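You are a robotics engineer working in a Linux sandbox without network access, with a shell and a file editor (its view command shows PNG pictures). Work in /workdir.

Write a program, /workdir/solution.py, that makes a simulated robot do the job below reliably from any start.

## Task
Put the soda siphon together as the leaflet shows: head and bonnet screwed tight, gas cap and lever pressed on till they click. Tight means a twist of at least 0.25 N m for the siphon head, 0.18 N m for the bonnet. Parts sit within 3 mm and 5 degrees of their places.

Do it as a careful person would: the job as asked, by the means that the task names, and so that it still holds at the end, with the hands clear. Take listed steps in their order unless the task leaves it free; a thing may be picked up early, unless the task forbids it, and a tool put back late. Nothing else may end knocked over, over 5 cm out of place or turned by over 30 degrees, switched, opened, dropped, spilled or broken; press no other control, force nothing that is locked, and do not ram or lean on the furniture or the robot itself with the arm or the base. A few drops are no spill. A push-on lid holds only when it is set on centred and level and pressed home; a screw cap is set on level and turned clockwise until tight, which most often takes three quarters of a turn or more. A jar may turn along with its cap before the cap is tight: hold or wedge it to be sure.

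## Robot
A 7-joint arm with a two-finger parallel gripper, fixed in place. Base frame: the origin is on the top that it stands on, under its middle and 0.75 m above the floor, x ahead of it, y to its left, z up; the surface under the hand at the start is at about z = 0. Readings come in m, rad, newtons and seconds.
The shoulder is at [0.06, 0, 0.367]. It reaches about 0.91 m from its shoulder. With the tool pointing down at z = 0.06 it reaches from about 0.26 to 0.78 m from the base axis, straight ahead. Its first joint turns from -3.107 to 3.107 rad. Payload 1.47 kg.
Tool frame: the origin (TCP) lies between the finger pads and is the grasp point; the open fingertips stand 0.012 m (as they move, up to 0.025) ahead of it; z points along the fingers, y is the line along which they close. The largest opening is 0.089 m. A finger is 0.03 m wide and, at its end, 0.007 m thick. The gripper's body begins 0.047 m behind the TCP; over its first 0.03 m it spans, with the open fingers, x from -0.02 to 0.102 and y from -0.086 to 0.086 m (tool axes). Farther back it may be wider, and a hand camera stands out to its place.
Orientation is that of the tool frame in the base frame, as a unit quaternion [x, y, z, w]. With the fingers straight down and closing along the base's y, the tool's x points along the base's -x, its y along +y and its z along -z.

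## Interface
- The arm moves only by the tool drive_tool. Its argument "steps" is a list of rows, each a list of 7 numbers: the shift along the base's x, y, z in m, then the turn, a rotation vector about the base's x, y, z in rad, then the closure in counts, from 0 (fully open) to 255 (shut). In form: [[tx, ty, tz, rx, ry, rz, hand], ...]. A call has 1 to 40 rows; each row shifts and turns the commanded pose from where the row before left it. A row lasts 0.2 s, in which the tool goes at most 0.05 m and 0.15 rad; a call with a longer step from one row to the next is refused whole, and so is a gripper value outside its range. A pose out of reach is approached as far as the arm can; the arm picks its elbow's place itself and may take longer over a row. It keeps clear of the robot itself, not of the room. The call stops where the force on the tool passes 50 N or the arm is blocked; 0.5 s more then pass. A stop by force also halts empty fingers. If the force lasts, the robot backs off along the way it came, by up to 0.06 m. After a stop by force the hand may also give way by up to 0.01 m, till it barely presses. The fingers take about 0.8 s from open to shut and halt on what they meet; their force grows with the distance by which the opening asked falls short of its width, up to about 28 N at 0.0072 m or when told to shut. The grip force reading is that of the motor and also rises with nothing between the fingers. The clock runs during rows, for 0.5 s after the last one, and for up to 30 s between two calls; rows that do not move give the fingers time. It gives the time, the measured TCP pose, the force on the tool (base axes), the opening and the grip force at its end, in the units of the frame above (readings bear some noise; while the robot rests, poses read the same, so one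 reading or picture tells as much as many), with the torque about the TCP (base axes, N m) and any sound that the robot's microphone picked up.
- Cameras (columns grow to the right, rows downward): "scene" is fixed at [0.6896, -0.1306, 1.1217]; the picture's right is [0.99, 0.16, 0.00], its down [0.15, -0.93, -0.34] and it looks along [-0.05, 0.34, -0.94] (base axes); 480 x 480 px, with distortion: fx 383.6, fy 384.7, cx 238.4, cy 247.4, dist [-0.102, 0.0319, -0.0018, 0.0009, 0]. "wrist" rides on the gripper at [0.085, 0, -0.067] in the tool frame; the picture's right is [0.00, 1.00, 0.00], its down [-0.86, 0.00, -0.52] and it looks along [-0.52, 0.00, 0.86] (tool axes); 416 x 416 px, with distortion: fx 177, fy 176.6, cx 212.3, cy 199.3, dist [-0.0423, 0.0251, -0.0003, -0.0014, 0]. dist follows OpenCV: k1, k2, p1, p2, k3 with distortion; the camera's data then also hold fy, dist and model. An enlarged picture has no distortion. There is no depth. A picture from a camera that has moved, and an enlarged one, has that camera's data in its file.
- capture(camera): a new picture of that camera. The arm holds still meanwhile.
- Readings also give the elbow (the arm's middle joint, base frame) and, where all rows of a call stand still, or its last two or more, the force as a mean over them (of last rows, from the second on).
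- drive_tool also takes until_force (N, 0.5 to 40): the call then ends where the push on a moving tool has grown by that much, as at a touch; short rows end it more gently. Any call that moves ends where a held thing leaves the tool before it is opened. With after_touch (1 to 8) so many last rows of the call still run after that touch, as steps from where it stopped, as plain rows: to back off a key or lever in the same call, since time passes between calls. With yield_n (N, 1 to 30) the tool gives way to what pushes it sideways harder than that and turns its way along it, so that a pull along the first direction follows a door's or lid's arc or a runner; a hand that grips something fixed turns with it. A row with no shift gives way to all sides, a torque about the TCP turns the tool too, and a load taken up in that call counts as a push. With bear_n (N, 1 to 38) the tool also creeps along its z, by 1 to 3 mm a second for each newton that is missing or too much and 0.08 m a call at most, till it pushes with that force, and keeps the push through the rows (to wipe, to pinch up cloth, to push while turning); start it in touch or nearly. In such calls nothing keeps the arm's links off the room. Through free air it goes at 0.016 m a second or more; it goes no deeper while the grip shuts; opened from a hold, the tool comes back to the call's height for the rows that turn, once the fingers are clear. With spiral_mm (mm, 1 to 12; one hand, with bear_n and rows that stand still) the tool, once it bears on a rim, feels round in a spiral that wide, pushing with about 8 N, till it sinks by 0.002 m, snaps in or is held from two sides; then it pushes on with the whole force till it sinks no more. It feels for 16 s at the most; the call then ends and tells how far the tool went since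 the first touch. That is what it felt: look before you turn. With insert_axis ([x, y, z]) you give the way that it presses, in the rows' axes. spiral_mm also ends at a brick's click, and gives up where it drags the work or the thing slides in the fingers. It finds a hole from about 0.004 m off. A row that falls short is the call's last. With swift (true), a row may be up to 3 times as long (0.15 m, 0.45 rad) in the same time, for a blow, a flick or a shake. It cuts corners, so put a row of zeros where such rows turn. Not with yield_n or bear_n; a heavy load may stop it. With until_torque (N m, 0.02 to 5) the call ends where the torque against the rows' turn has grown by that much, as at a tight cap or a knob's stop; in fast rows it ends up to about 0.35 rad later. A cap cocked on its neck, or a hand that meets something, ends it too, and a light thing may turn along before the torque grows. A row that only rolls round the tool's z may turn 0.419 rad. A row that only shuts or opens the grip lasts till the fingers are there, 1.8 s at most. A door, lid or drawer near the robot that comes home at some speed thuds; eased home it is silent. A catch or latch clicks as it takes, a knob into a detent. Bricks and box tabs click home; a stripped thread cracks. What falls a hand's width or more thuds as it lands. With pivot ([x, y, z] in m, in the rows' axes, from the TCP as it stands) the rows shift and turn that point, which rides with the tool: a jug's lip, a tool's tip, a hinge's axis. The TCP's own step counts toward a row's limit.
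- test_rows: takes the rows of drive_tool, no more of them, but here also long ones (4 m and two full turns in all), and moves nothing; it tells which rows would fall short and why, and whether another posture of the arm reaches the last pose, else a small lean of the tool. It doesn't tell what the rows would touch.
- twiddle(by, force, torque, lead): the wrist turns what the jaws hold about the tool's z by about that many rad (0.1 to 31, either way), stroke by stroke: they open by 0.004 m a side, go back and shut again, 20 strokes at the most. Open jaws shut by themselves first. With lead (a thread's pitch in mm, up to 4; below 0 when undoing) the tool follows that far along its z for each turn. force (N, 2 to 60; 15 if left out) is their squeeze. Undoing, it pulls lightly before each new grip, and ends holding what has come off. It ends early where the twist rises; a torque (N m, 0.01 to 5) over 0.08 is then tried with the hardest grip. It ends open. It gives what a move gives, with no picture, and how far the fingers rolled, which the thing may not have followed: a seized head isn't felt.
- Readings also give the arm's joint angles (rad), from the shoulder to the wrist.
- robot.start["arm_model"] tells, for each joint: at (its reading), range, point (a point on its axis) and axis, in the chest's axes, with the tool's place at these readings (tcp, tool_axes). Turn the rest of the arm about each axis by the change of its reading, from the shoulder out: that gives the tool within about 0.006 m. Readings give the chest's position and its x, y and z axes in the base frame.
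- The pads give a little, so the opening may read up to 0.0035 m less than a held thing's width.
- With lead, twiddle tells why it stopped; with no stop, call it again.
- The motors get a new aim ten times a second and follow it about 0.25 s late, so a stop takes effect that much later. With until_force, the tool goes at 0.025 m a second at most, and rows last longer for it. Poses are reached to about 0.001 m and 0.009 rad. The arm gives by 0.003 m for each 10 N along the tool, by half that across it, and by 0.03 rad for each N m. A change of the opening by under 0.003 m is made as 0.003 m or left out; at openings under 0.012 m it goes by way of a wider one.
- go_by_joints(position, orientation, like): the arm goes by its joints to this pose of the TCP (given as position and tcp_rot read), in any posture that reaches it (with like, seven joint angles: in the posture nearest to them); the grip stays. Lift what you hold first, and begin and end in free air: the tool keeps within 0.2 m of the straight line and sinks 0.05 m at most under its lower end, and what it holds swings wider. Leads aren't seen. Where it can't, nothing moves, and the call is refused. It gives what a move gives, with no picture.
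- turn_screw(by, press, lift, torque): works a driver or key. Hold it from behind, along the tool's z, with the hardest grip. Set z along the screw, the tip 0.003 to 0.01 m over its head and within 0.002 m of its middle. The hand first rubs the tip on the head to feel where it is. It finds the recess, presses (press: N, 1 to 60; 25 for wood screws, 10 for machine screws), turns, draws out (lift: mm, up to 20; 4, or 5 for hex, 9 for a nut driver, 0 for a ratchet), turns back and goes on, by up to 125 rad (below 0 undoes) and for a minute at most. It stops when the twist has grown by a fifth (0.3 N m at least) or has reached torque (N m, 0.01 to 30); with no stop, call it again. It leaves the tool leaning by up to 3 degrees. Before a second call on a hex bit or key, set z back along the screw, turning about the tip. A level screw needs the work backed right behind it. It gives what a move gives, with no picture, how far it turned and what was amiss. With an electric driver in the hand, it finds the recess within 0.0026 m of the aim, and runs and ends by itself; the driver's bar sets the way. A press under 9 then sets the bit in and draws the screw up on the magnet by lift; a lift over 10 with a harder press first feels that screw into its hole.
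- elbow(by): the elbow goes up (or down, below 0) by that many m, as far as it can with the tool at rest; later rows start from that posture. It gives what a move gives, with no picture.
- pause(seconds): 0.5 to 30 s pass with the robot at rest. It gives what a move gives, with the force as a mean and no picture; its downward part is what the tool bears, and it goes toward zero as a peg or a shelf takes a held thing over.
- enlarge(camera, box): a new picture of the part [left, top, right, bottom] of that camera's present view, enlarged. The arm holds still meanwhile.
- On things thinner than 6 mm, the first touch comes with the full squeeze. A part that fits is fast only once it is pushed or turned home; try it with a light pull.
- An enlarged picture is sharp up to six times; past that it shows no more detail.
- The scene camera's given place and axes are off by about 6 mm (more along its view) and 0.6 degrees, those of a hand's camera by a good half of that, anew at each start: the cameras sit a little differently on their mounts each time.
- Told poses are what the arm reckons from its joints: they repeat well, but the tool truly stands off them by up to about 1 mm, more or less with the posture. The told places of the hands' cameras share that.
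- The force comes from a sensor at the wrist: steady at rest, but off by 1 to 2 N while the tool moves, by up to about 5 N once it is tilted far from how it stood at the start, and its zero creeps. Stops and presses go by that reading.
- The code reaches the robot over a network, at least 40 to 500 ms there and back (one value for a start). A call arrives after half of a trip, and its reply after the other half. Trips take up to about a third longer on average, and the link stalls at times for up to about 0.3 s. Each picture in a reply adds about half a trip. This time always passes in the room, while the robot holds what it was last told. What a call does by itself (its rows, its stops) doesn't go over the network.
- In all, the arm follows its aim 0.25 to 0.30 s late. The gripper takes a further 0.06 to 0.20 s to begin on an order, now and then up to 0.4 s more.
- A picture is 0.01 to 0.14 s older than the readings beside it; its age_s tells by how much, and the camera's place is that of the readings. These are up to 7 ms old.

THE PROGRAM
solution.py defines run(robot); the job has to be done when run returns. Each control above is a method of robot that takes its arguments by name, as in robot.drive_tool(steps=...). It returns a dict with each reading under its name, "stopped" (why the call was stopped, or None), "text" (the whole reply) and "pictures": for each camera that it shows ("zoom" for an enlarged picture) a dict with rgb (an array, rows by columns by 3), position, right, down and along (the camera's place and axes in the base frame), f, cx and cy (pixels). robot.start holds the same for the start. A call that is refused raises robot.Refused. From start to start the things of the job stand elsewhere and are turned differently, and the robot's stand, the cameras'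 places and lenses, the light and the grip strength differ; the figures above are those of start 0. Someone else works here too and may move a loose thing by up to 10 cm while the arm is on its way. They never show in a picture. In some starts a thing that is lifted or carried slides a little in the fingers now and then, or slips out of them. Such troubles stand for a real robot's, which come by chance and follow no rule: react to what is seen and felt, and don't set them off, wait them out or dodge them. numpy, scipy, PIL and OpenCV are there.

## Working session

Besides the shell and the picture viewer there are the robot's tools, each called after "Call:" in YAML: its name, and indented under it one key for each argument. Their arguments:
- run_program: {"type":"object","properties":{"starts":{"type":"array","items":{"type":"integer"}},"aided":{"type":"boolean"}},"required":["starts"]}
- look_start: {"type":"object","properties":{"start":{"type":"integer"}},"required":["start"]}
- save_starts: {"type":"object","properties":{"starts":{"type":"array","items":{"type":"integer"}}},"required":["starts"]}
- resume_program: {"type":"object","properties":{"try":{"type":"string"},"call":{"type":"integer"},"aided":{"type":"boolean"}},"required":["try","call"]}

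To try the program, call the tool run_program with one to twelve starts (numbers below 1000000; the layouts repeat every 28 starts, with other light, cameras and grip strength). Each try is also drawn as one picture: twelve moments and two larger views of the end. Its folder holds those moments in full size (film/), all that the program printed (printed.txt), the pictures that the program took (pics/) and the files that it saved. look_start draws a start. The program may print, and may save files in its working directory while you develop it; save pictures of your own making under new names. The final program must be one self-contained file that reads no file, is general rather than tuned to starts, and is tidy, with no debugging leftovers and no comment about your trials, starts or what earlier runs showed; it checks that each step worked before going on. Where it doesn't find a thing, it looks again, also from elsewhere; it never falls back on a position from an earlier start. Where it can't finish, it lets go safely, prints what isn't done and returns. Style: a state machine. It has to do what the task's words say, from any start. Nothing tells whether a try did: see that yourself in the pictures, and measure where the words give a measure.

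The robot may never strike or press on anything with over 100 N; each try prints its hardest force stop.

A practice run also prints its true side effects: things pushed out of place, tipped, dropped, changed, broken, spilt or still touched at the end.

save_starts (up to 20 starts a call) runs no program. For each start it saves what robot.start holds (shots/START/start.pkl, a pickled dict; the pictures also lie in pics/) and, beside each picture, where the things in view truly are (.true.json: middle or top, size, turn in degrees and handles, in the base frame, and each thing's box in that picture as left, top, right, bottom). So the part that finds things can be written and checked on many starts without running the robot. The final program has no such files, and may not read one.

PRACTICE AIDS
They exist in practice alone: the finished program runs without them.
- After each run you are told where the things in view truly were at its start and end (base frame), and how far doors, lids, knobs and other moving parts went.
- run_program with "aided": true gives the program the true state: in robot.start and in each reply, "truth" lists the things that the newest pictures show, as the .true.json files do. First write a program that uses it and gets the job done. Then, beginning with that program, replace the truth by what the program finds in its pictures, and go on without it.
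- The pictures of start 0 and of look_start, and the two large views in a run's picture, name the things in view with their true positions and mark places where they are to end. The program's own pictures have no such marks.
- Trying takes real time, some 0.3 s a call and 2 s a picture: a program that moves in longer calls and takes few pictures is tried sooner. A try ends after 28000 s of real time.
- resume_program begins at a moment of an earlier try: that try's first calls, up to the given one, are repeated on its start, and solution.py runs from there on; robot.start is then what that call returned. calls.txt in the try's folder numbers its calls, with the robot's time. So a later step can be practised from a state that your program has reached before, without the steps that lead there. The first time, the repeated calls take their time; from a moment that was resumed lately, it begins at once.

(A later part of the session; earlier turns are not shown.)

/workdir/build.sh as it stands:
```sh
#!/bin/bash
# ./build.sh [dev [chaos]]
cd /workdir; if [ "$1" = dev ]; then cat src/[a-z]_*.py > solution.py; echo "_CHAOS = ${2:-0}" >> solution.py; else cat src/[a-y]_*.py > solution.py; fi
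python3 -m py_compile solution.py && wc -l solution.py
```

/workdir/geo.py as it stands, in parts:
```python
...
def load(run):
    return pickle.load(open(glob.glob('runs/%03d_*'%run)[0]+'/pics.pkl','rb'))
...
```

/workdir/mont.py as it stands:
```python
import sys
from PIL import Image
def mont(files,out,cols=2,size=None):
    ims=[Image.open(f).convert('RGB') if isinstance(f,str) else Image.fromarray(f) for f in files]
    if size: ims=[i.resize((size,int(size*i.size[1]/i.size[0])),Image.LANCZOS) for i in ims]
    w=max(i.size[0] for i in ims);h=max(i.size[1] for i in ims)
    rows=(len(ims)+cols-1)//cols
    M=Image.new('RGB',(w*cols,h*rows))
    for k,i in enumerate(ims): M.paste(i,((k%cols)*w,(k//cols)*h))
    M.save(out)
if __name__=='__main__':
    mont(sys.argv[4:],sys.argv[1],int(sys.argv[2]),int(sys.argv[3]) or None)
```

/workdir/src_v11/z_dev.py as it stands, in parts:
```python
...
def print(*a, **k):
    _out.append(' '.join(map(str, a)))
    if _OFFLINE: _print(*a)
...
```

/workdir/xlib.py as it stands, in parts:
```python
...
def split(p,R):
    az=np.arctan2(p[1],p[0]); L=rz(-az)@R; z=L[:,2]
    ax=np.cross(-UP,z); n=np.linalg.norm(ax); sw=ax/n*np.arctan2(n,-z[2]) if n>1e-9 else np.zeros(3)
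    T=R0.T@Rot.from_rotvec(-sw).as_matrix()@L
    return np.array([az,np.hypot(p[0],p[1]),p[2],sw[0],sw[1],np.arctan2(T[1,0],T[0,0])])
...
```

```bash
cd /workdir && cat src/c_table.py src/e_plan.py
```

```text
# ----------------------------------------------------------------------------- the table

BORE_HEIGHT = 0.170
POST_HEIGHT = 0.168
RACK = (-0.055, 0.015, 0.018)   # where the riser tube stands in the board's post
UNKNOWN_HEIGHT = 0.28           # the leaflet and whatever else hides the table count as this tall
SLOPE = ((0.03, 0.08), (0.06, 0.14), (0.09, 0.2))   # its height up to so far behind its foot
NO_WALL = shift(-3 * X)
CELL = 2 * MM                   # of the map of the table


def bottle_spots(views):
    """Places where a grey column stands on a brown plate with bare table round it."""
    ground = ground_grid((0.5, 0), 0.55, 5 * MM, 0.015)
    plate = mean_seen(mosaic(views, BOTTLE.colours, ground))
    table = mean_seen(mosaic(views, ("table",), ground))
    column = np.mean([mean_seen(mosaic(views, ("grey",), ground + UP * height))
                      for height in (0.09, 0.12, 0.15)], axis=0)
    score = ring_mean(plate, 9, 14) * ring_mean(table, 22, 27) * ring_mean(column, 0, 4)
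    return [np.array([*spot[:2], BORE_HEIGHT]) for spot in peaks(score, ground, 0.1, 15)[:3]]


def find_base(thing, telltale, views, grid, allowed):
    """Pose of a thing by its flat base; a piece on that base tells which way round it is."""
    colour = mean_seen(mosaic(views, thing.colours, grid + UP * thing.pieces[0][1, 0, 2]))
    cell, options = grid[1, 0, 0] - grid[0, 0, 0], []
    half = int(0.11 / cell)
    for yaw in np.radians(np.arange(0, 360, 5)):
        base = placed(turn(UP * yaw), thing.pieces[0])[..., [1, 0]] / cell + half
        score = cv2.filter2D(colour, -1, template(filled([base], 2 * half + 1))) * allowed
        options.append((score.max(), shift(grid.reshape(-1, 3)[score.argmax()]) @ turn(UP * yaw)))
    options = distinct(options, 4)
    doubt = (5 * MM, 5 * MM, 1e-5, 1e-5, 1e-5, 0.1)
    poses = [fit(thing, guess, views, doubt, 5 * MM)[0] for score, guess in options
             if score >= 0.9 * options[0][0]]
    return max(poses, key=lambda pose: fit(telltale, pose, views, np.full(6, MM))[1])


def racked(part, pose):
    return part is RISER and lean(pose) < 0.3


def showing(part, pose):
    """Middle and radius of what shows of a loose part."""
    if racked(part, pose):
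        return placed(pose, UP * 0.16), 0.025
    return placed(pose, part.middle), 1.3 * part.size + 0.006


def racked_riser(guess, views):
    """A score and the pose of the riser tube in the board's post, where only its top shows."""
    pose, support = fit(RISER, guess, views, (4 * MM, 4 * MM, MM, 1e-3, 1e-3, 1e-3), 5 * MM,
                        POST_HEIGHT)
    flange = placed(pose, drum(153, 153.1, 9.5))
    likeness = mean_seen(mosaic(views, RISER.colours, flange)).mean()
    return np.sqrt(likeness) * support, at_height(pose, RACK[2])


def seated(part, guess, views, above=-1.0, any_way_round=False):
    """Pose of a part on the siphon, and the share of its outline that lies on edges."""
    doubt = (2 * MM, 2 * MM, 2 * MM, 0.005, 0.005, 0.1 if any_way_round else 0.03)
    yaws = np.arange(42 if any_way_round else 1) * np.pi / 21
    return max((fit(part, guess @ turn(UP * yaw), views, doubt, 3 * MM, above) for yaw in yaws),
               key=itemgetter(1))


class Relief:
    """Heights of obstacles on a millimetre grid, each widened by a margin."""
    CORNER, CELLS = np.array([-0.4, -1.0]), (1600, 2000)

    def __init__(self, prisms, margin):
        self.heights, pen = np.zeros(self.CELLS, np.uint16), max(1, int(2 * margin / MM))
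        for polygon, top in sorted(prisms, key=lambda prism: prism[1]):
            corners = [np.round((polygon - self.CORNER)[:, ::-1] / MM).astype(np.int32)]
            cv2.fillPoly(self.heights, corners, round(top / MM))
            cv2.polylines(self.heights, corners, True, round(top / MM), pen)

    def at(self, points):
        cells = np.round((points[..., :2] - self.CORNER) / MM).astype(int)
        cells = np.clip(cells, 0, np.subtract(self.CELLS, 1))
        return self.heights[cells[..., 0], cells[..., 1]] * MM

    def clearance(self, points):
        return (points[..., 2] - self.at(points)).min(axis=-1)


def prisms_of(pieces, pose):
    corners = [placed(pose, piece.reshape(-1, 3)).astype(np.float32) for piece in pieces]
    return [(cv2.convexHull(points[:, :2].copy())[:, 0], points[:, 2].max()) for points in corners]


def from_shelf(points):
    """Distance of the nearest of the points from the top of the robot's stand."""
    return np.linalg.norm(points - np.clip(points, SHELF[0, 0], SHELF[1, 2]), axis=-1).min()


def overhung(points):
    return from_shelf(np.maximum(points, (-1, -1, SHELF[0, 0, 2]))) < 6 * MM


def drawn_back(tool, points):
    """The tool's pose, moved back along its lean until its points are not under the shelf."""
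    for back in np.arange(0, 0.09, 0.01):
        pose = shift(-back * tool[:3, 2] * (1, 1, 0)) @ tool
        if not overhung(placed(pose, points)):
            break
    return pose


def tidied(mask, operation, radius):
    kernel = cv2.getStructuringElement(cv2.MORPH_ELLIPSE, (2 * int(radius / CELL) + 1,) * 2)
    return cv2.morphologyEx(mask.astype(np.uint8), operation, kernel) > 0


def room_in(mask):
    """Each cell's distance from the border of the mask."""
    return cv2.distanceTransform(mask.astype(np.uint8), cv2.DIST_L2, 5) * CELL


def find_wall(hull, feet):
    """The side of the table's hull with most points at which something rises from the table.

    The pose's x axis points from the wall into the room.
    """
    sides = [(feet[feet @ level(yaw) < edge + 6 * MM], yaw) for yaw in np.arange(0, 6.28, 0.005)
             if (edge := (hull @ level(yaw)).min()) < -0.25]
    points, yaw = max(sides, key=lambda side: len(side[0]))
    if len(points) * CELL < 0.06:
        return NO_WALL
    middle = points.mean(axis=0)
    slope = np.polyfit((points - middle) @ level(yaw + np.pi / 2), points @ level(yaw), 1)[0]
    return shift(middle) @ turn(UP * (yaw - slope))


class Table:
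    """Where everything stands, as made out from pictures taken all round above the bottle."""

    def __init__(self, views, bore):
        self.bore, self.parts = bore, {}
        self.sightings, self.unsure = [], []
        self.grid = ground_grid(bore, 0.56, CELL, 0)
        coarse = self.grid[::2, ::2]
        away = np.linalg.norm((coarse - bore)[..., :2], axis=2)
        self.fixtures = {STAND: np.eye(4),
                         BOTTLE: find_base(BOTTLE, HOLDER, views, coarse, away < 3 * MM),
                         BOARD: find_base(BOARD, POST, views, coarse, away > 0.11)}
        bottle, board = (prisms_of(thing.pieces, self.fixtures[thing]) for thing in (BOTTLE, BOARD))
        rack = prisms_of(POST.pieces, raised(self.fixtures[BOARD], 0.025))
        self.ground = Relief(bottle[:2] + board[:1], 0)
        self.screens = Relief(bottle[2:] + rack, 3 * MM)
        self.wooden, self.ruddy = np.full((2, *self.grid.shape[:2]), -1.0)
        self.map_room(views)

    def map_room(self, views):
        """Adds views to the map of the bare table, the wall, and large things in the way."""
        for strength, colours in ((self.wooden, ["table"]),
                                  (self.ruddy, ["table", "brown", "red"])):
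            strength[:] = np.fmax.reduce([strength, *mosaic(views, colours, self.grid)])
        bare = tidied(self.wooden > 0.5, cv2.MORPH_OPEN, 0.008).astype(np.uint8)
        _, labels, stats, _ = cv2.connectedComponentsWithStats(bare)
        self.bare = labels == 1 + stats[1:, cv2.CC_STAT_AREA].argmax()
        hull = cv2.convexHull(np.argwhere(self.bare))[:, 0]
        top = filled([hull[:, ::-1]], len(self.grid)) > 0
        floor = tidied((self.ruddy > 0.5) & ~top, cv2.MORPH_OPEN, 0.02)
        hidden = ~self.bare & ~floor & (self.ground.at(self.grid) == 0)
        solid = tidied(hidden & (self.wooden >= 0), cv2.MORPH_OPEN, 0.02)
        feet = self.bare & (room_in(~solid) < 1.5 * CELL)
        self.wall = find_wall(self.grid[tuple(hull.T)], self.grid[feet])
        hidden &= placed(inverse(self.wall), self.grid)[..., 0] > 2 * CELL
        self.large = tidied(hidden, cv2.MORPH_OPEN, 0.033)
        self.fringe = hidden & (room_in(~self.large) < 0.015)
        self.inland = room_in(top & ~self.large) > 0.008
        self.heights = np.full(self.large.shape, UNKNOWN_HEIGHT)
        by_wall = placed(inverse(self.wall), self.grid)[..., 0] < 0.33
        for depth, height in reversed(SLOPE):
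            ahead = self.grid - self.grid[0, 0] + self.wall[:3, 0] * (depth + 0.015)
            free = sample(room_in(~self.large), ahead[..., [1, 0]] / CELL) > 0.015
            self.heights[by_wall & free] = height

    def prisms(self, without=None):
        """Outlines and heights of all that stands on the table."""
        parts = [prism for part, pose in self.parts.items()
                 for prism in prisms_of(part.pieces, pose)]
        unknown = self.large | self.fringe & (Relief(parts, 0.015).at(self.grid) == 0)
        steps = [(self.grid[contour[:, 0, 1], contour[:, 0, 0], :2], height)
                 for height in np.unique(self.heights)
                 for contour in cv2.findContours(np.uint8(unknown & (self.heights >= height)),
                                                 cv2.RETR_EXTERNAL, cv2.CHAIN_APPROX_SIMPLE)[0]]
        return steps + [prism for thing, pose in {**self.fixtures, **self.parts}.items()
                        if thing is not without for prism in prisms_of(thing.pieces, pose)]

    def enter(self, part, pose):
        """Notes a measured pose; a part that lies against the wall tells where that is."""
        self.parts[part] = pose
        gap = placed(inverse(self.wall) @ pose, part.corners)[:, 0].min()
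        if gap < 0.01:
            self.wall = self.wall @ shift(X * gap)

    def below(self, point):
        """The spot under `point` on the table, the plate, the holder or the board."""
        return np.array([*point[:2], self.ground.at(point)])

    def in_sight(self, spot, views):
        """The views in which neither the bottle, the post nor the shelf hides the spot."""
        steps = np.linspace(0.05, 0.8, 100)[:, None]
        lines = [spot + steps * (view.pose[:3, 3] - spot) for view in views]
        return [view for view, line in zip(views, lines) if view.shows(view.project(spot), 12)
                and self.screens.clearance(line) > 0 and from_shelf(line) > 0]

    def vacant(self):
        """Cells in which nothing known stands, not even a screw of the plate."""
        screws = [drum(0, 30, 4, x=x, y=y) for x, y in product((-63, 63), repeat=2)]
        known = [prism for thing, pose in {**self.fixtures, **self.parts}.items()
                 for prism in prisms_of(thing.pieces, pose)]
        taken = Relief(known + prisms_of(screws, self.fixtures[BOTTLE]), 0)
        return self.inland & (taken.at(self.grid) <= self.ground.at(self.grid))

    def fits_in(self, part, pose):
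        """Whether no other thing is known to be in that place."""
        middle = placed(pose, part.middle)
        return self.screens.at(middle) == 0 and all(
            np.linalg.norm(placed(other_pose, other.surface) - middle, axis=1).min() > 9 * MM
            for other, other_pose in self.parts.items())

    def search(self, parts, views, doubted=(), leaning=False):
        """Looks for the parts that are missing or unsure, and enters the best sightings so far."""
        while self.unsure:
            del self.parts[self.unsure.pop()]
        if RISER in parts and RISER not in self.parts:
            score, pose = racked_riser(self.fixtures[BOARD] @ shift(RACK), views)
            if score > 0.25:
                self.parts[RISER] = pose
        vacant = self.vacant()
        for part in (part for part in parts if part not in self.parts):
            radius, belief = part.girth * MM / CELL, partial(trust, part, doubted, 1.2)
            heights = self.ground.at(self.grid) + min(part.middle[2], 0.015)
            colour = mean_seen(mosaic(views, part.colours, self.grid + UP * heights[..., None]))
            colour *= self.inland
            blob = ring_mean(colour, 0, radius) - 0.7 * ring_mean(colour, radius + 4, radius + 9)
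            for spot in map(self.below, peaks(blob * vacant, self.grid, 0.08, 13)[:8]):
                score, pose = recognise(part, self.in_sight(spot, views), spot,
                                        part.size / 3 + 8 * MM, belief, leaning)
                self.sightings.append((score * belief(pose), part, pose))
        for score, part, pose in sorted(self.sightings, key=first, reverse=True):
            if score > 0.28 and part not in self.parts and self.fits_in(part, pose):
                self.parts[part] = pose
                if score < 0.55:
                    self.unsure.append(part)

    def free_spots(self, shoulder, count=3):
        """Roomy spots of bare table within easy reach, ahead of the robot if there are any."""
        room = room_in(self.bare & (Relief(self.prisms(), 0).at(self.grid) == 0))
        reach = np.linalg.norm((self.grid - shoulder)[..., :2], axis=2)
        away = np.linalg.norm((self.grid - self.bore)[..., :2], axis=2)
        score = (np.minimum(room, 0.13) - 0.1 * away - np.maximum(np.abs(reach - 0.47) - 0.08, 0)
                 - 0.2 * np.maximum(0.2 - self.grid[..., 0], 0))
        return peaks(score, self.grid, 0, 41)[:count]


# ----------------------------------------------------------------------------- planning grips

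GAP = 0.011     # by which the fingers are opened wider than a part, before and after a grip


@dataclass
class Move:
    """A grip (the tool's pose in the part's frame) and the pose to which it takes the part."""
    grip: np.ndarray
    width: float
    goal: np.ndarray
    final: bool


def pad_places(hold, pitch, girth):
    """Places (x, z) for the middle of the fingertips' end on a hold, each with a cost.

    The steps take in the places where a corner just clears the table under a lying part and
    under a standing one. The cost grows as less of the hold lies well inside the pads.
    """
    sin, cos = np.sin(pitch), np.cos(pitch)
    heights = np.arange(hold.low + 0.5, hold.high)
    xs = (1.8 + 16 * abs(cos) - girth) % 3 + np.arange(-21, 16, 3)
    zs = (1.8 + 16 * sin - hold.low) % 3 + np.arange(hold.low - 18, hold.high + 16, 3)
    for x, z in product(xs, zs):
        aside, along = np.meshgrid(np.array([-2, 0, 2]) - x, heights - z)
        across, depth = aside * cos - along * sin, aside * sin + along * cos
        on_pad = (np.abs(across) < 15.3) & (depth > 0.7) & (depth < 30)
        if on_pad.all() if hold.facings else (on_pad.sum(axis=0) >= (2, 4, 2)).all():
            yield x, z, (ramp(on_pad.sum() / 3, 14, 0) + 0.02 * abs(across[on_pad].mean())
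                         + 0.04 * abs(depth[on_pad].mean() - 8) ** 0.5)


@lru_cache(maxsize=1)
class Grips:
    """The ways to hold a part: straight from above, aslant, or by its ends, in order of cost."""

    def __init__(self, part):
        def rolls(degrees):
            return np.array([turn(UP * np.radians(angle)) for angle in degrees])

        def tool(width, x, z, pitch):
            return (shift(np.array([x, 0, z]) * MM) @ turn(Y * (np.pi + pitch))
                    @ shift(-UP * fingertip(width)))

        width, flips = 2 * part.holds[0].radius * MM, rolls((0, 180))
        bases = rolls(range(0, 360, 10 if part.round else 180))
        entries = [(bases @ tool(width, 0, part.grip, 0), width, 0, -1)]
        for hold, pitch in product(part.holds, np.radians(range(0, 166, 15))):
            width = 2 * hold.radius * MM
            bases = shift(X * hold.x * MM) @ rolls(hold.facings or range(0, 360, 15))
            for (x, z, cost), flip in product(pad_places(hold, pitch, part.girth), flips):
                entries.append((bases @ tool(width, x, z, pitch) @ flip, width, pitch + 1e-3, cost))
        if part.ends:
            width = 2 * part.middle[2]
            bases = shift(part.middle) @ rolls(range(0, 360, 5)) @ turn(X * np.pi / 2)
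            zs = np.arange(2 - part.girth, part.ends - 2)
            for x, z, flip in product(range(-13, 14), zs, flips):
                cost = 1 + abs(x) / 30 + ramp(part.ends - z, 12, 3)
                entries.append((bases @ tool(width, x, z, 0) @ flip, width, np.pi, cost))
        poses, *figures = zip(*entries)
        self.poses = np.concatenate(poses)
        self.widths, self.pitches, self.costs = np.repeat(figures, list(map(len, poses)), axis=1)


def gripping(width):
    return Hand(round(width / MM), round((width + GAP) / MM))


class Planner:
    """Finds how to take one part to its place, by way of a free spot of the table if need be."""
    PATIENCE = 5000     # grips tried in one search
    SEARCHES = 200      # searches for one plan

    def __init__(self, part, table, chain, extra=()):
        self.part, self.chain, self.grips = part, chain, Grips(part)
        self.space = Space([*table.prisms(without=part), *extra], table.wall)
        self.spots = table.free_spots(chain.shoulder)
        self.upright = [down for down in part.rests if down[2] == -1]
        self.searches = 0

    def resting_places(self, pose, rests):
        """Poses on the free spots; a round part on its end may come down on any of its sides."""
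        spin = np.radians(165) * (self.part.round and abs(pose[2, 2]) > 0.95)
        choices = product(self.spots, rests, np.arange(12) * np.pi / 6)
        return [self.part.resting(down, yaw, spot) @ turn(UP * spin * number)
                for number, (spot, down, yaw) in enumerate(choices)]

    def rough_costs(self, pose, chosen):
        """Cost of some of the grips on the part in this pose; infinite if plainly impossible."""
        if len(chosen) > 10000:
            halves = np.array_split(chosen, 2)
            return np.concatenate([self.rough_costs(pose, half) for half in halves])
        tools, costs = pose @ self.grips.poses[chosen], np.full(len(chosen), np.inf)
        tilts, strains = np.arccos(np.clip(-tools[:, 2, 2], -1, 1)), self.chain.strain(tools)
        possible = ((tilts < np.where(tools[:, 2, 3] < 0.1, 1.4, 1.6))
                    & (strains < 0.99) & (strains > 0.25))
        for width in np.unique(self.grips.widths[chosen]):
            some = np.flatnonzero(possible & (self.grips.widths[chosen] == width))
            hand, rotations = gripping(width), tools[some, :3, :3].transpose(0, 2, 1)
            tips, knobs = (points @ rotations + tools[some, None, :3, 3]
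                           for points in (hand.tips, hand.knobs))
            clear = ((self.space.tight.clearance(tips) > 1.2 * MM)
                     & (self.space.body.clearance(knobs) > 6 * MM))
            cost = (0.4 * tilts[some] ** 2 + ramp(tilts[some], 1.1, 1.6)
                    + 0.5 * (self.space.roomy.clearance(tips) < MM)
                    + 1.5 * ramp(strains[some], 0.92, 1) + ramp(strains[some], 0.45, 0.25))
            costs[some] = np.where(clear, cost, np.inf)
        return costs

    def room_for(self, pose, grip, width):
        """Whether the hand can come down on the part in this pose, shut, and leave again."""
        tool, points = pose @ grip, placed(inverse(grip), self.part.surface)
        opened = round((width + GAP) / MM)
        return (self.space.admits(tool, gripping(width))
                and not Hand(round(width / MM) + 4, opened).contains(points)
                and not any(Hand(opened, opened).contains(points - tool[2, :3] * lift)
                            for lift in (0.005, 0.01, 0.02, 0.035)))

    def in_reach(self, pose, grip, width):
        tool = pose @ grip
        bulk = np.concatenate([opened_from(width).whole, placed(inverse(grip), self.part.corners)])
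        return self.chain.descends(raised(self.space.hover(tool, bulk), 0.035), tool, self.space)

    def moves(self, pose, goals, final, steepest=np.pi):
        """The cheapest feasible move from the pose to each of the goals, the cheapest first."""
        self.searches += 1
        chosen = np.flatnonzero(self.grips.pitches <= steepest)
        costs = self.grips.costs[chosen] + self.rough_costs(pose, chosen)
        chosen, costs = chosen[np.isfinite(costs)], costs[np.isfinite(costs)]
        totals = np.array([np.float32(costs + self.rough_costs(goal, chosen)) for goal in goals])
        options = np.flatnonzero(np.isfinite(totals))
        takes, reached, served, patience = {}, {}, set(), self.PATIENCE

        def workable(place, where, index):
            grip, width = self.grips.poses[index], self.grips.widths[index]
            key = where, np.round(grip[:3, :3], 2).tobytes()
            if reached.get(key) is False or not self.room_for(place, grip, width):
                return False
            reached[key] = self.in_reach(place, grip, width)
            return reached[key]

        for option in options[np.argsort(totals.flat[options])]:
            where, index = option // len(chosen), chosen[option % len(chosen)]
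            if where not in served and index not in takes:
                takes[index] = workable(pose, -1, index)
            if where not in served and takes[index]:
                if workable(goals[where], where, index):
                    served.add(where)
                    yield Move(self.grips.poses[index], self.grips.widths[index],
                               goals[where], final)
                patience -= 1
                if patience == 0:
                    return

    def fetch(self, pose):
        """A move that brings the part to a free spot, or None."""
        places = self.resting_places(pose, self.upright if lean(pose) < 0.3 else self.part.rests)
        return next(self.moves(pose, places, False), None)

    def plan(self, pose, goals, steepest, detours=2):
        """The first move on the shortest way from the pose to one of the goals, or None.

        Where the table is in the fingers' way, a part is let go just above it, or else tipped
        a little, so that it settles by itself.
        """
        for move in self.moves(pose, goals, True, steepest):
            return move
        stages = [*product([0], ((0, 0), (9, 0), (12, 0.5), (12, -0.5)), self.upright),
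                  *product([1], ((0, 0), (9, 0)), self.part.rests)]
        for further, (gap, tip), down in (stage for stage in stages if stage[0] < detours):
            places = [raised(place @ turn(X * tip), gap * MM)
                      for place in self.resting_places(pose, [down])]
            for move in islice(self.moves(pose, places, False), 20):
                settled = raised(move.goal, -gap * MM) @ turn(X * -tip)
                if self.plan(settled, goals, steepest, further):
                    return move
                if self.searches > self.SEARCHES:
                    return None
        return None
```

```bash
cd /workdir && ./build.sh && md5sum solution.py && cp solution.py final_v11.py && awk 'length>100' solution.py | wc -l; grep -n "open(\|pickle\|truth\|import" solution.py; python3 -m pyflakes solution.py 2>&1 | head; cat t53.py
```

```text
1894 solution.py
45c426852167bd27f16bbed08a8976c0  solution.py
0
8:from dataclasses import dataclass
9:from enum import Enum, auto
10:from functools import cached_property, lru_cache, partial
11:from itertools import islice, product
12:from operator import itemgetter
14:import cv2
15:import numpy as np
16:from scipy.ndimage import maximum_filter
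17:from scipy.optimize import least_squares
18:from scipy.spatial.transform import Rotation
python3.13: No module named pyflakes
"""one picture per CHECK (close-ups centred on the siphon's axis with the open hand)"""
import json,glob,sys,numpy as np,cv2
from mont import mont
from PIL import Image
def checks(run,b):
    P=f'runs/{run}/pics'; groups=[]
    for f in sorted(glob.glob(P+'/*_zoom.json')):
        n=int(f.split('/')[-1].split('_')[0]); d=json.load(open(f))
        R=np.array([d['right'],d['down'],d['along']]); l=R@(np.array([*b,0.195])-d['position'])
        if l[2]<=0 or not 0.3<d['position'][2]<0.42: continue
        im=Image.open(f[:-4]+'png'); W=im.size[0]
        u,v=d['f']*l[0]/l[2]+d['cx'],d['f']*l[1]/l[2]+d['cy']
        if np.hypot(u-W/2,v-W/2)/d['f']*l[2]<0.045 and W/d['f']*l[2]<0.22:
            r=int(d['f']*0.045/l[2]); c=cv2.getRectSubPix(np.array(im.convert('RGB')),(2*r,2*r),(float(u),float(v)))
            c=cv2.resize(c,(200,200),interpolation=cv2.INTER_AREA)
            if groups and n-groups[-1][-1][0]<=5: groups[-1].append((n,c))
            else: groups.append([(n,c)])
    out=[]
    for g in groups:
        if len(g)>=3:
            n,c=g[1]; cv2.putText(c,f'{run[-2:]}:{n}',(3,14),0,0.5,(255,255,0),1); out.append(c)
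    return out
rows=[]
for a in sys.argv[1:]:
    run,x,y=a.split(','); c=checks(run,(float(x),float(y))); print(run,len(c)); rows.append(c)
N=max(map(len,rows))
mont([c for r in rows for c in r+[np.zeros((200,200,3),np.uint8)]*(N-len(r))],'m.png',N,170)
```

Call:
run_program:
  starts: [106,107,108,109,110,111,112,113,114,115]

```text
start 106: the program ran to its end; ended at 2693 s after 1380 calls; force stops 0; side effects: none; picture: runs/044_start106/film.png
truly, at the start (base frame, m): riser tube middle [0.647, -0.245, 0.101], turned -143.0 degrees; neck seal middle [0.381, -0.112, 0.004], turned 46.0 degrees; valve spring middle [0.706, -0.375, 0.011], turned -4.0 degrees; valve pin middle [0.256, -0.414, 0.021], turned 105.0 degrees; siphon head middle [0.136, -0.268, 0.02], turned -80.0 degrees; bonnet middle [0.023, -0.275, 0.014], turned 69.0 degrees; gas cap middle [-0.003, -0.325, 0.008], turned 95.0 degrees; soda lever middle [0.238, -0.143, 0.02], turned 131.0 degrees; siphon bottle middle [0.35, -0.295, 0.088], turned 180.0 degrees; peg board middle [0.594, -0.266, 0.084], turned -143.0 degrees
truly, at the end (base frame, m): riser tube middle [0.35, -0.295, 0.104], turned -180.0 degrees; neck seal middle [0.35, -0.295, 0.178], turned -113.0 degrees; valve spring middle [0.706, -0.375, 0.011], turned -4.0 degrees; valve pin middle [0.256, -0.414, 0.021], turned 105.0 degrees; siphon head middle [0.61, -0.71, 0.02], turned -37.0 degrees; bonnet middle [0.023, -0.275, 0.014], turned 69.0 degrees; gas cap middle [-0.003, -0.325, 0.008], turned 95.0 degrees; soda lever middle [0.238, -0.143, 0.02], turned 131.0 degrees; siphon bottle middle [0.35, -0.295, 0.088], turned -180.0 degrees; peg board middle [0.594, -0.266, 0.084], turned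 -143.0 degrees; leaflet middle [0.146, -0.547, 0.133], turned 178.0 degrees; gas cartridge box middle [0.77, -0.645, 0.036], turned -174.0 degrees
neck seal, CHECK: it is not in its place
siphon head, PLACE: a move was cut short (the held thing left the tool; the commanded pose is now the measured one)
siphon head, PLAN: there is no way to take it
siphon head, PLAN: there is no way to take it
siphon head, PLAN: there is no way to take it
siphon head, PLAN: there is no way to take it
siphon head, PLAN: there is no way to take it
siphon head, SURVEY: it found no way there; nothing moved
siphon head, PLAN: there is no way to take it
siphon head, PLAN: there is no way to take it
siphon head, SURVEY: it found no way there; nothing moved
siphon head, PLAN: there is no way to take it
siphon head, PLAN: there is no way to take it
siphon head, LOCATE: it is not where it was seen
siphon head, PLAN: there is no way to take it
siphon head, SURVEY: it found no way there; nothing moved
siphon head, LOCATE: it is not where it was seen
siphon head, PLAN: there is no way to take it
siphon head, SURVEY: it found no way there; nothing moved
siphon head, PLAN: there is no way to take it
siphon head, PLAN: there is no way to take it
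Not done: siphon head, valve spring, valve pin, bonnet, gas cap, soda lever

start 107: the program ran to its end; ended at 927 s after 494 calls; force stops 0; side effects: none; picture: runs/044_start107/film.png
truly, at the start (base frame, m): riser tube middle [0.18, 0.176, 0.101], turned 24.0 degrees; neck seal middle [0.57, 0.25, 0.004], turned -61.0 degrees; valve spring middle [0.199, 0.372, 0.011], turned -90.0 degrees; valve pin middle [0.35, 0.364, 0.021], turned 151.0 degrees; siphon head middle [0.556, 0.355, 0.02], turned -52.0 degrees; bonnet middle [0.443, 0.181, 0.014], turned -132.0 degrees; gas cap middle [0.608, 0.192, 0.008], turned 127.0 degrees; soda lever middle [0.674, 0.207, 0.02], turned -13.0 degrees; peg board middle [0.236, 0.185, 0.084], turned 24.0 degrees
truly, at the end (base frame, m): valve pin middle [0.45, 0.294, 0.22], turned -74.0 degrees; siphon head middle [0.459, 0.297, 0.182], turned 103.0 degrees; bonnet middle [0.45, 0.295, 0.212], turned -170.0 degrees; gas cap middle [0.413, 0.286, 0.189], turned -40.0 degrees; soda lever middle [0.433, 0.291, 0.236], turned 103.0 degrees; siphon bottle middle [0.45, 0.295, 0.088], turned 1.0 degrees; peg board middle [0.235, 0.185, 0.084], turned 25.0 degrees; leaflet middle [0.604, 0.577, 0.133], turned 14.0 degrees
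The siphon is put together.

start 108: the program ran to its end; ended at 1359 s after 711 calls; force stops 0; side effects: none; picture: runs/044_start108/film.png
truly, at the start (base frame, m): riser tube middle [0.247, 0.271, 0.101], turned -14.0 degrees; neck seal middle [0.329, 0.121, 0.004], turned 147.0 degrees; valve pin middle [0.639, 0.114, 0.021], turned 119.0 degrees; siphon head middle [0.698, 0.272, 0.02], turned 78.0 degrees; bonnet middle [0.807, 0.172, 0.014], turned 99.0 degrees; gas cap middle [0.587, -0.01, 0.008], turned 155.0 degrees; soda lever middle [0.809, 0.312, 0.02], turned 68.0 degrees; siphon bottle middle [0.5, 0.245, 0.088], turned 0.0 degrees; peg board middle [0.297, 0.244, 0.084], turned -14.0 degrees
truly, at the end (base frame, m): valve pin middle [0.5, 0.244, 0.22], turned 124.0 degrees; siphon head middle [0.509, 0.245, 0.182], turned 94.0 degrees; bonnet middle [0.5, 0.245, 0.212], turned -14.0 degrees; gas cap middle [0.462, 0.242, 0.189], turned -23.0 degrees; soda lever middle [0.482, 0.243, 0.236], turned 95.0 degrees; siphon bottle middle [0.5, 0.245, 0.088], turned 1.0 degrees; peg board middle [0.297, 0.244, 0.084], turned -14.0 degrees; leaflet middle [0.808, 0.514, 0.133], turned 5.0 degrees
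valve spring, LOCATE: it is not where it was seen
siphon head, SET_DOWN: it has slipped out of the fingers
siphon head, PICK: the fingers shut to 13.2 mm
siphon head, PICK: the fingers shut to 14.4 mm
The siphon is put together.

start 109: the program ran to its end; ended at 923 s after 528 calls; force stops 0; side effects: none; picture: runs/044_start109/film.png
truly, at the start (base frame, m): riser tube middle [0.185, 0.346, 0.101], turned 16.0 degrees; neck seal middle [0.31, 0.171, 0.004], turned 120.0 degrees; valve pin middle [0.599, 0.4, 0.021], turned 64.0 degrees; siphon head middle [0.687, 0.38, 0.02], turned 152.0 degrees; bonnet middle [0.442, 0.155, 0.014], turned 163.0 degrees; gas cap middle [0.706, 0.196, 0.008], turned -70.0 degrees; soda lever middle [0.751, 0.091, 0.02], turned -74.0 degrees; siphon bottle middle [0.45, 0.295, 0.088], turned 0.0 degrees
truly, at the end (base frame, m): valve pin middle [0.45, 0.294, 0.22], turned 105.0 degrees; siphon head middle [0.459, 0.296, 0.182], turned 101.0 degrees; bonnet middle [0.45, 0.295, 0.212], turned 172.0 degrees; gas cap middle [0.412, 0.287, 0.189], turned 178.0 degrees; soda lever middle [0.432, 0.291, 0.236], turned 102.0 degrees; siphon bottle middle [0.45, 0.295, 0.088], turned 0.0 degrees; peg board middle [0.242, 0.346, 0.084], turned 16.0 degrees
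gas cap, PLACE: a move was cut short (the held thing left the tool; the commanded pose is now the measured one)
The siphon is put together.

start 110: the program ran to its end; ended at 1357 s after 695 calls; force stops 0; side effects: none; picture: runs/044_start110/film.png
truly, at the start (base frame, m): riser tube middle [0.221, 0.453, 0.101], turned -25.0 degrees; neck seal middle [0.141, 0.222, 0.004], turned 174.0 degrees; valve spring middle [0.186, 0.385, 0.006], turned -34.0 degrees; valve pin middle [0.226, 0.22, 0.021], turned 147.0 degrees; siphon head middle [0.591, 0.226, 0.02], turned 126.0 degrees; bonnet middle [0.811, 0.18, 0.014], turned 41.0 degrees; gas cap middle [0.544, 0.34, 0.008], turned 47.0 degrees; soda lever middle [0.721, 0.218, 0.02], turned 43.0 degrees; siphon bottle middle [0.45, 0.295, 0.088], turned 0.0 degrees
truly, at the end (base frame, m): valve pin middle [0.449, 0.295, 0.22], turned 37.0 degrees; siphon head middle [0.441, 0.293, 0.182], turned -78.0 degrees; bonnet middle [0.45, 0.295, 0.212], turned -169.0 degrees; gas cap middle [0.487, 0.303, 0.189], turned -17.0 degrees; soda lever middle [0.468, 0.298, 0.236], turned -79.0 degrees; siphon bottle middle [0.45, 0.295, 0.088], turned 1.0 degrees; peg board middle [0.265, 0.415, 0.084], turned -25.0 degrees; leaflet middle [0.756, 0.531, 0.133], turned -18.0 degrees
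valve spring, LOCATE: it is not where it was seen
valve spring, SET_DOWN: it found no way there; nothing moved
The siphon is put together.

start 111: the program ran to its end; ended at 1584 s after 1195 calls; force stops 0; side effects: none; picture: runs/044_start111/film.png
truly, at the start (base frame, m): riser tube middle [0.176, 0.453, 0.101], turned -6.0 degrees; neck seal middle [0.333, 0.285, 0.004], turned 36.0 degrees; valve pin middle [0.451, 0.416, 0.021], turned -162.0 degrees; siphon head middle [0.636, 0.374, 0.02], turned -4.0 degrees; bonnet middle [0.341, 0.199, 0.014], turned 31.0 degrees; gas cap middle [0.717, 0.198, 0.008], turned 84.0 degrees; soda lever middle [0.818, 0.346, 0.02], turned -116.0 degrees; peg board middle [0.229, 0.432, 0.084], turned -6.0 degrees; gas cartridge box middle [0.03, 0.645, 0.036], turned 6.0 degrees; siphon bottle middle [0.45, 0.295, 0.088], turned 0.0 degrees
truly, at the end (base frame, m): riser tube middle [0.45, 0.295, 0.104], turned -81.0 degrees; neck seal middle [0.45, 0.293, 0.186], turned -18.0 degrees; valve spring middle [0.471, 0.122, 0.011], turned 11.0 degrees; valve pin middle [0.451, 0.416, 0.021], turned -162.0 degrees; siphon head middle [0.636, 0.374, 0.02], turned -4.0 degrees; bonnet middle [0.341, 0.199, 0.014], turned 31.0 degrees; gas cap middle [0.717, 0.198, 0.008], turned 84.0 degrees; soda lever middle [0.416, 0.159, 0.02], turned 30.0 degrees; siphon bottle middle [0.45, 0.295, 0.088], turned 0.0 degrees
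riser tube, PLACE: a move was cut short (stopped in row 6: the held thing left the tool; the commanded pose is now the measured one)
neck seal, PLACE: it has slipped out of the fingers
neck seal, CHECK: it is not home; off by [0.5 0.3 5.9] mm
neck seal, CHECK: it is not home; off by [-1.5 -1.4  0.5] mm
neck seal, PICK: it has been moved
neck seal, LOCATE: it is not where it was seen
neck seal, LOCATE: it is not where it was seen
neck seal, LOCATE: it is not where it was seen
neck seal, LOCATE: it is not where it was seen
neck seal, SURVEY: it is not to be seen
neck seal, SURVEY: it is not to be seen
neck seal, LOCATE: it is not where it was seen
neck seal, SURVEY: it is not to be seen
neck seal, LOCATE: it is not where it was seen
neck seal, SURVEY: it is not to be seen
Not done: neck seal, siphon head, valve spring, valve pin, bonnet, gas cap, soda lever

start 112: the program ran to its end; ended at 1131 s after 621 calls; force stops 0; side effects: none; picture: runs/044_start112/film.png
truly, at the start (base frame, m): riser tube middle [0.315, 0.29, 0.101], turned -7.0 degrees; neck seal middle [0.579, 0.115, 0.004], turned 138.0 degrees; valve spring middle [0.441, 0.172, 0.011], turned -113.0 degrees; valve pin middle [0.429, 0.402, 0.021], turned 144.0 degrees; siphon head middle [0.71, 0.13, 0.02], turned -153.0 degrees; bonnet middle [0.802, 0.273, 0.014], turned -157.0 degrees; gas cap middle [0.585, 0.454, 0.008], turned -168.0 degrees; soda lever middle [0.858, 0.196, 0.02], turned 85.0 degrees; peg board middle [0.368, 0.269, 0.084], turned -7.0 degrees
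truly, at the end (base frame, m): valve pin middle [0.599, 0.295, 0.22], turned 177.0 degrees; siphon head middle [0.609, 0.295, 0.182], turned 92.0 degrees; bonnet middle [0.6, 0.295, 0.212], turned 35.0 degrees; gas cap middle [0.562, 0.293, 0.189], turned 14.0 degrees; soda lever middle [0.582, 0.294, 0.236], turned 93.0 degrees; siphon bottle middle [0.6, 0.295, 0.088], turned -1.0 degrees; peg board middle [0.368, 0.269, 0.084], turned -7.0 degrees
soda lever, PLACE: a move was cut short (the held thing left the tool; the commanded pose is now the measured one)
soda lever, PICK: it has been moved
soda lever, LOCATE: it is not where it was seen
The siphon is put together.

start 113: the program ran to its end; ended at 2046 s after 1257 calls; force stops 0; side effects: none; picture: runs/044_start113/film.png
truly, at the start (base frame, m): riser tube middle [0.69, -0.371, 0.101], turned -164.0 degrees; neck seal middle [0.372, -0.443, 0.004], turned -144.0 degrees; valve spring middle [0.723, -0.232, 0.011], turned 90.0 degrees; valve pin middle [0.342, -0.18, 0.021], turned -112.0 degrees; siphon head middle [0.271, -0.337, 0.02], turned 83.0 degrees; bonnet middle [0.42, -0.17, 0.014], turned 51.0 degrees; gas cap middle [0.448, -0.064, 0.008], turned 107.0 degrees; soda lever middle [0.091, -0.306, 0.02], turned -136.0 degrees; leaflet middle [0.133, -0.608, 0.133], turned -178.0 degrees; siphon bottle middle [0.45, -0.295, 0.088], turned 180.0 degrees
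truly, at the end (base frame, m): riser tube middle [0.45, -0.296, 0.104], turned -33.0 degrees; neck seal middle [0.449, -0.299, 0.186], turned 178.0 degrees; valve spring middle [0.723, -0.232, 0.011], turned 90.0 degrees; valve pin middle [0.342, -0.18, 0.021], turned -112.0 degrees; siphon head middle [0.271, -0.337, 0.02], turned 83.0 degrees; bonnet middle [0.42, -0.17, 0.014], turned 51.0 degrees; gas cap middle [0.448, -0.064, 0.008], turned 107.0 degrees; soda lever middle [0.091, -0.306, 0.02], turned -136.0 degrees; siphon bottle middle [0.45, -0.295, 0.088], turned 180.0 degrees
riser tube, PLACE: it has slipped out of the fingers
neck seal, CHECK: it is not home; off by [ 0.5 -0.5  5.3] mm
neck seal, SET_DOWN: a move was cut short (the held thing left the tool; the commanded pose is now the measured one)
neck seal, LOCATE: it is not where it was seen
neck seal, PLAN: there is no way to take it
neck seal, LOCATE: it is not where it was seen
neck seal, PLAN: there is no way to take it
neck seal, LOCATE: it is not where it was seen
neck seal, SURVEY: it found no way there; nothing moved
neck seal, SURVEY: it found no way there; nothing moved
neck seal, SURVEY: it found no way there; nothing moved
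neck seal, LOCATE: it is not where it was seen
neck seal, PLAN: there is no way to take it
neck seal, SURVEY: it is not to be seen
neck seal, LOCATE: it is not where it was seen
neck seal, LOCATE: it is not where it was seen
neck seal, SURVEY: it is not to be seen
Not done: neck seal, siphon head, valve spring, valve pin, bonnet, gas cap, soda lever

start 114: the program ran to its end; ended at 937 s after 562 calls; force stops 0; side effects: none; picture: runs/044_start114/film.png
truly, at the start (base frame, m): riser tube middle [0.62, 0.233, 0.101], turned -148.0 degrees; neck seal middle [0.457, 0.277, 0.004], turned 122.0 degrees; valve spring middle [0.477, 0.352, 0.011], turned 73.0 degrees; valve pin middle [0.613, 0.371, 0.021], turned 57.0 degrees; siphon head middle [0.317, 0.281, 0.02], turned -72.0 degrees; bonnet middle [0.264, 0.049, 0.014], turned -92.0 degrees; gas cap middle [0.305, -0.169, 0.008], turned 10.0 degrees; soda lever middle [0.176, -0.081, 0.02], turned -177.0 degrees; siphon bottle middle [0.385, 0.11, 0.088], turned -135.0 degrees; peg board middle [0.565, 0.216, 0.084], turned -148.0 degrees
truly, at the end (base frame, m): valve pin middle [0.385, 0.11, 0.22], turned 20.0 degrees; siphon head middle [0.394, 0.109, 0.182], turned 84.0 degrees; bonnet middle [0.385, 0.11, 0.212], turned -85.0 degrees; gas cap middle [0.347, 0.114, 0.189], turned -176.0 degrees; soda lever middle [0.367, 0.111, 0.236], turned 85.0 degrees; siphon bottle middle [0.385, 0.11, 0.088], turned -134.0 degrees; peg board middle [0.565, 0.216, 0.084], turned -148.0 degrees
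The siphon is put together.

start 115: the program ran to its end; ended at 955 s after 533 calls; force stops 0; side effects: none; picture: runs/044_start115/film.png
truly, at the start (base frame, m): riser tube middle [0.256, 0.459, 0.101], turned -6.0 degrees; neck seal middle [0.499, 0.179, 0.004], turned 87.0 degrees; valve spring middle [0.456, 0.197, 0.011], turned 117.0 degrees; valve pin middle [0.335, 0.212, 0.021], turned -62.0 degrees; siphon head middle [0.643, 0.377, 0.02], turned 133.0 degrees; bonnet middle [0.589, 0.176, 0.014], turned 131.0 degrees; gas cap middle [0.57, 0.231, 0.008], turned 82.0 degrees; soda lever middle [0.735, 0.252, 0.02], turned 65.0 degrees
truly, at the end (base frame, m): valve pin middle [0.45, 0.295, 0.22], turned -109.0 degrees; siphon head middle [0.459, 0.297, 0.182], turned 102.0 degrees; bonnet middle [0.45, 0.295, 0.212], turned 132.0 degrees; gas cap middle [0.413, 0.287, 0.189], turned -86.0 degrees; soda lever middle [0.433, 0.291, 0.236], turned 103.0 degrees; siphon bottle middle [0.45, 0.295, 0.088], turned 1.0 degrees; peg board middle [0.309, 0.439, 0.084], turned -6.0 degrees
The siphon is put together.
```

```bash
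cd /workdir; ls runs/044_start111 runs/044_start111/pics | head -30; wc -l runs/044_start111/calls.txt; sed -n 1,5p runs/044_start111/calls.txt | cut -c1-300
```

```text
runs/044_start111:
calls.txt
film
film.png
pics
printed.txt
solution.py

runs/044_start111/pics:
000_scene.json
000_scene.png
000_wrist.json
000_wrist.png
003_zoom.json
003_zoom.png
007_zoom.json
007_zoom.png
011_zoom.json
011_zoom.png
013_zoom.json
013_zoom.png
016_zoom.json
016_zoom.png
018_zoom.json
018_zoom.png
020_zoom.json
020_zoom.png
021_zoom.json
021_zoom.png
022_zoom.json
1195 runs/044_start111/calls.txt
1 1.5 s go_by_joints
2 3.0 s go_by_joints
3 3.4 s enlarge
4 7.7 s go_by_joints
5 11.8 s go_by_joints
```

View /workdir/runs/044_start111/film.png

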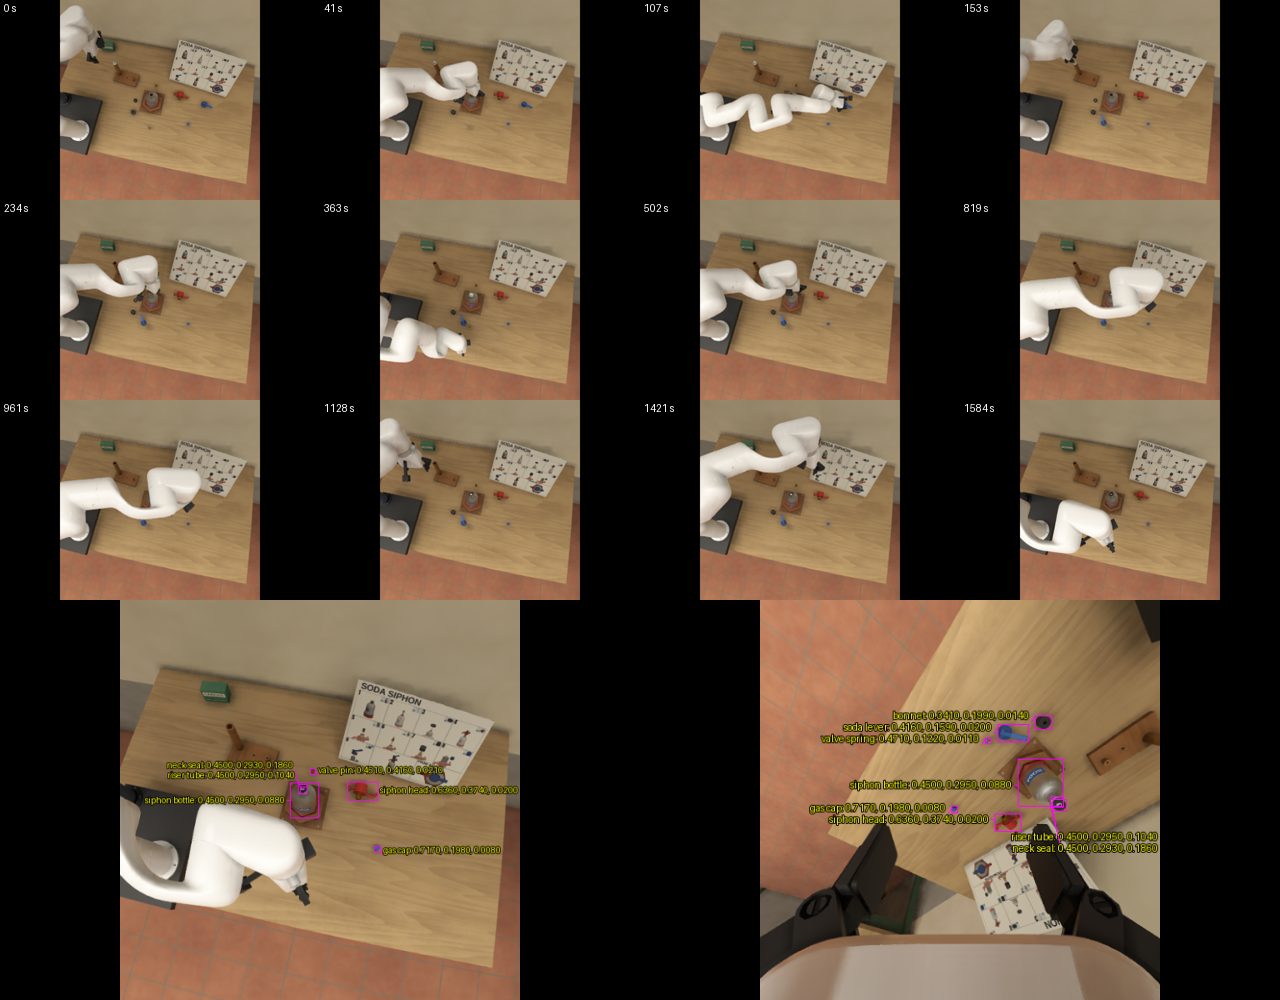

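```bash
cd /workdir && cat > t59.py <<'E'
"""all close-ups of the neck in a run"""
import json,glob,sys,numpy as np,cv2
from mont import mont
from PIL import Image
run,x,y=sys.argv[1].split(','); b=(float(x),float(y)); lo,hi=int(sys.argv[2]),int(sys.argv[3])
out=[]
for f in sorted(glob.glob(f'runs/{run}/pics/*_zoom.json'),key=lambda f:int(f.split('/')[-1].split('_')[0])):
    n=int(f.split('/')[-1].split('_')[0]); d=json.load(open(f))
    if not lo<=n<=hi: continue
    R=np.array([d['right'],d['down'],d['along']]); l=R@(np.array([*b,0.185])-d['position'])
    if l[2]<=0: continue
    im=Image.open(f[:-4]+'png'); W=im.size[0]
    u,v=d['f']*l[0]/l[2]+d['cx'],d['f']*l[1]/l[2]+d['cy']
    if 0<u<W and 0<v<W and W/d['f']*l[2]<0.22:
        r=int(d['f']*0.03/l[2]); c=cv2.getRectSubPix(np.array(im.convert('RGB')),(2*r,2*r),(float(u),float(v)))
        c=cv2.resize(c,(200,200),interpolation=cv2.INTER_AREA); cv2.putText(c,f'{n}',(3,14),0,0.5,(255,255,0),1); out.append(c)
print(len(out)); mont(out[:48],'m.png',7,190)
E
python3 t59.py 044_start111,0.45,0.295 100 520; cp m.png v/a111.png; python3 t59.py 044_start113,0.45,-0.295 100 520; cp m.png v/a113.png
```

```text
16
8
```

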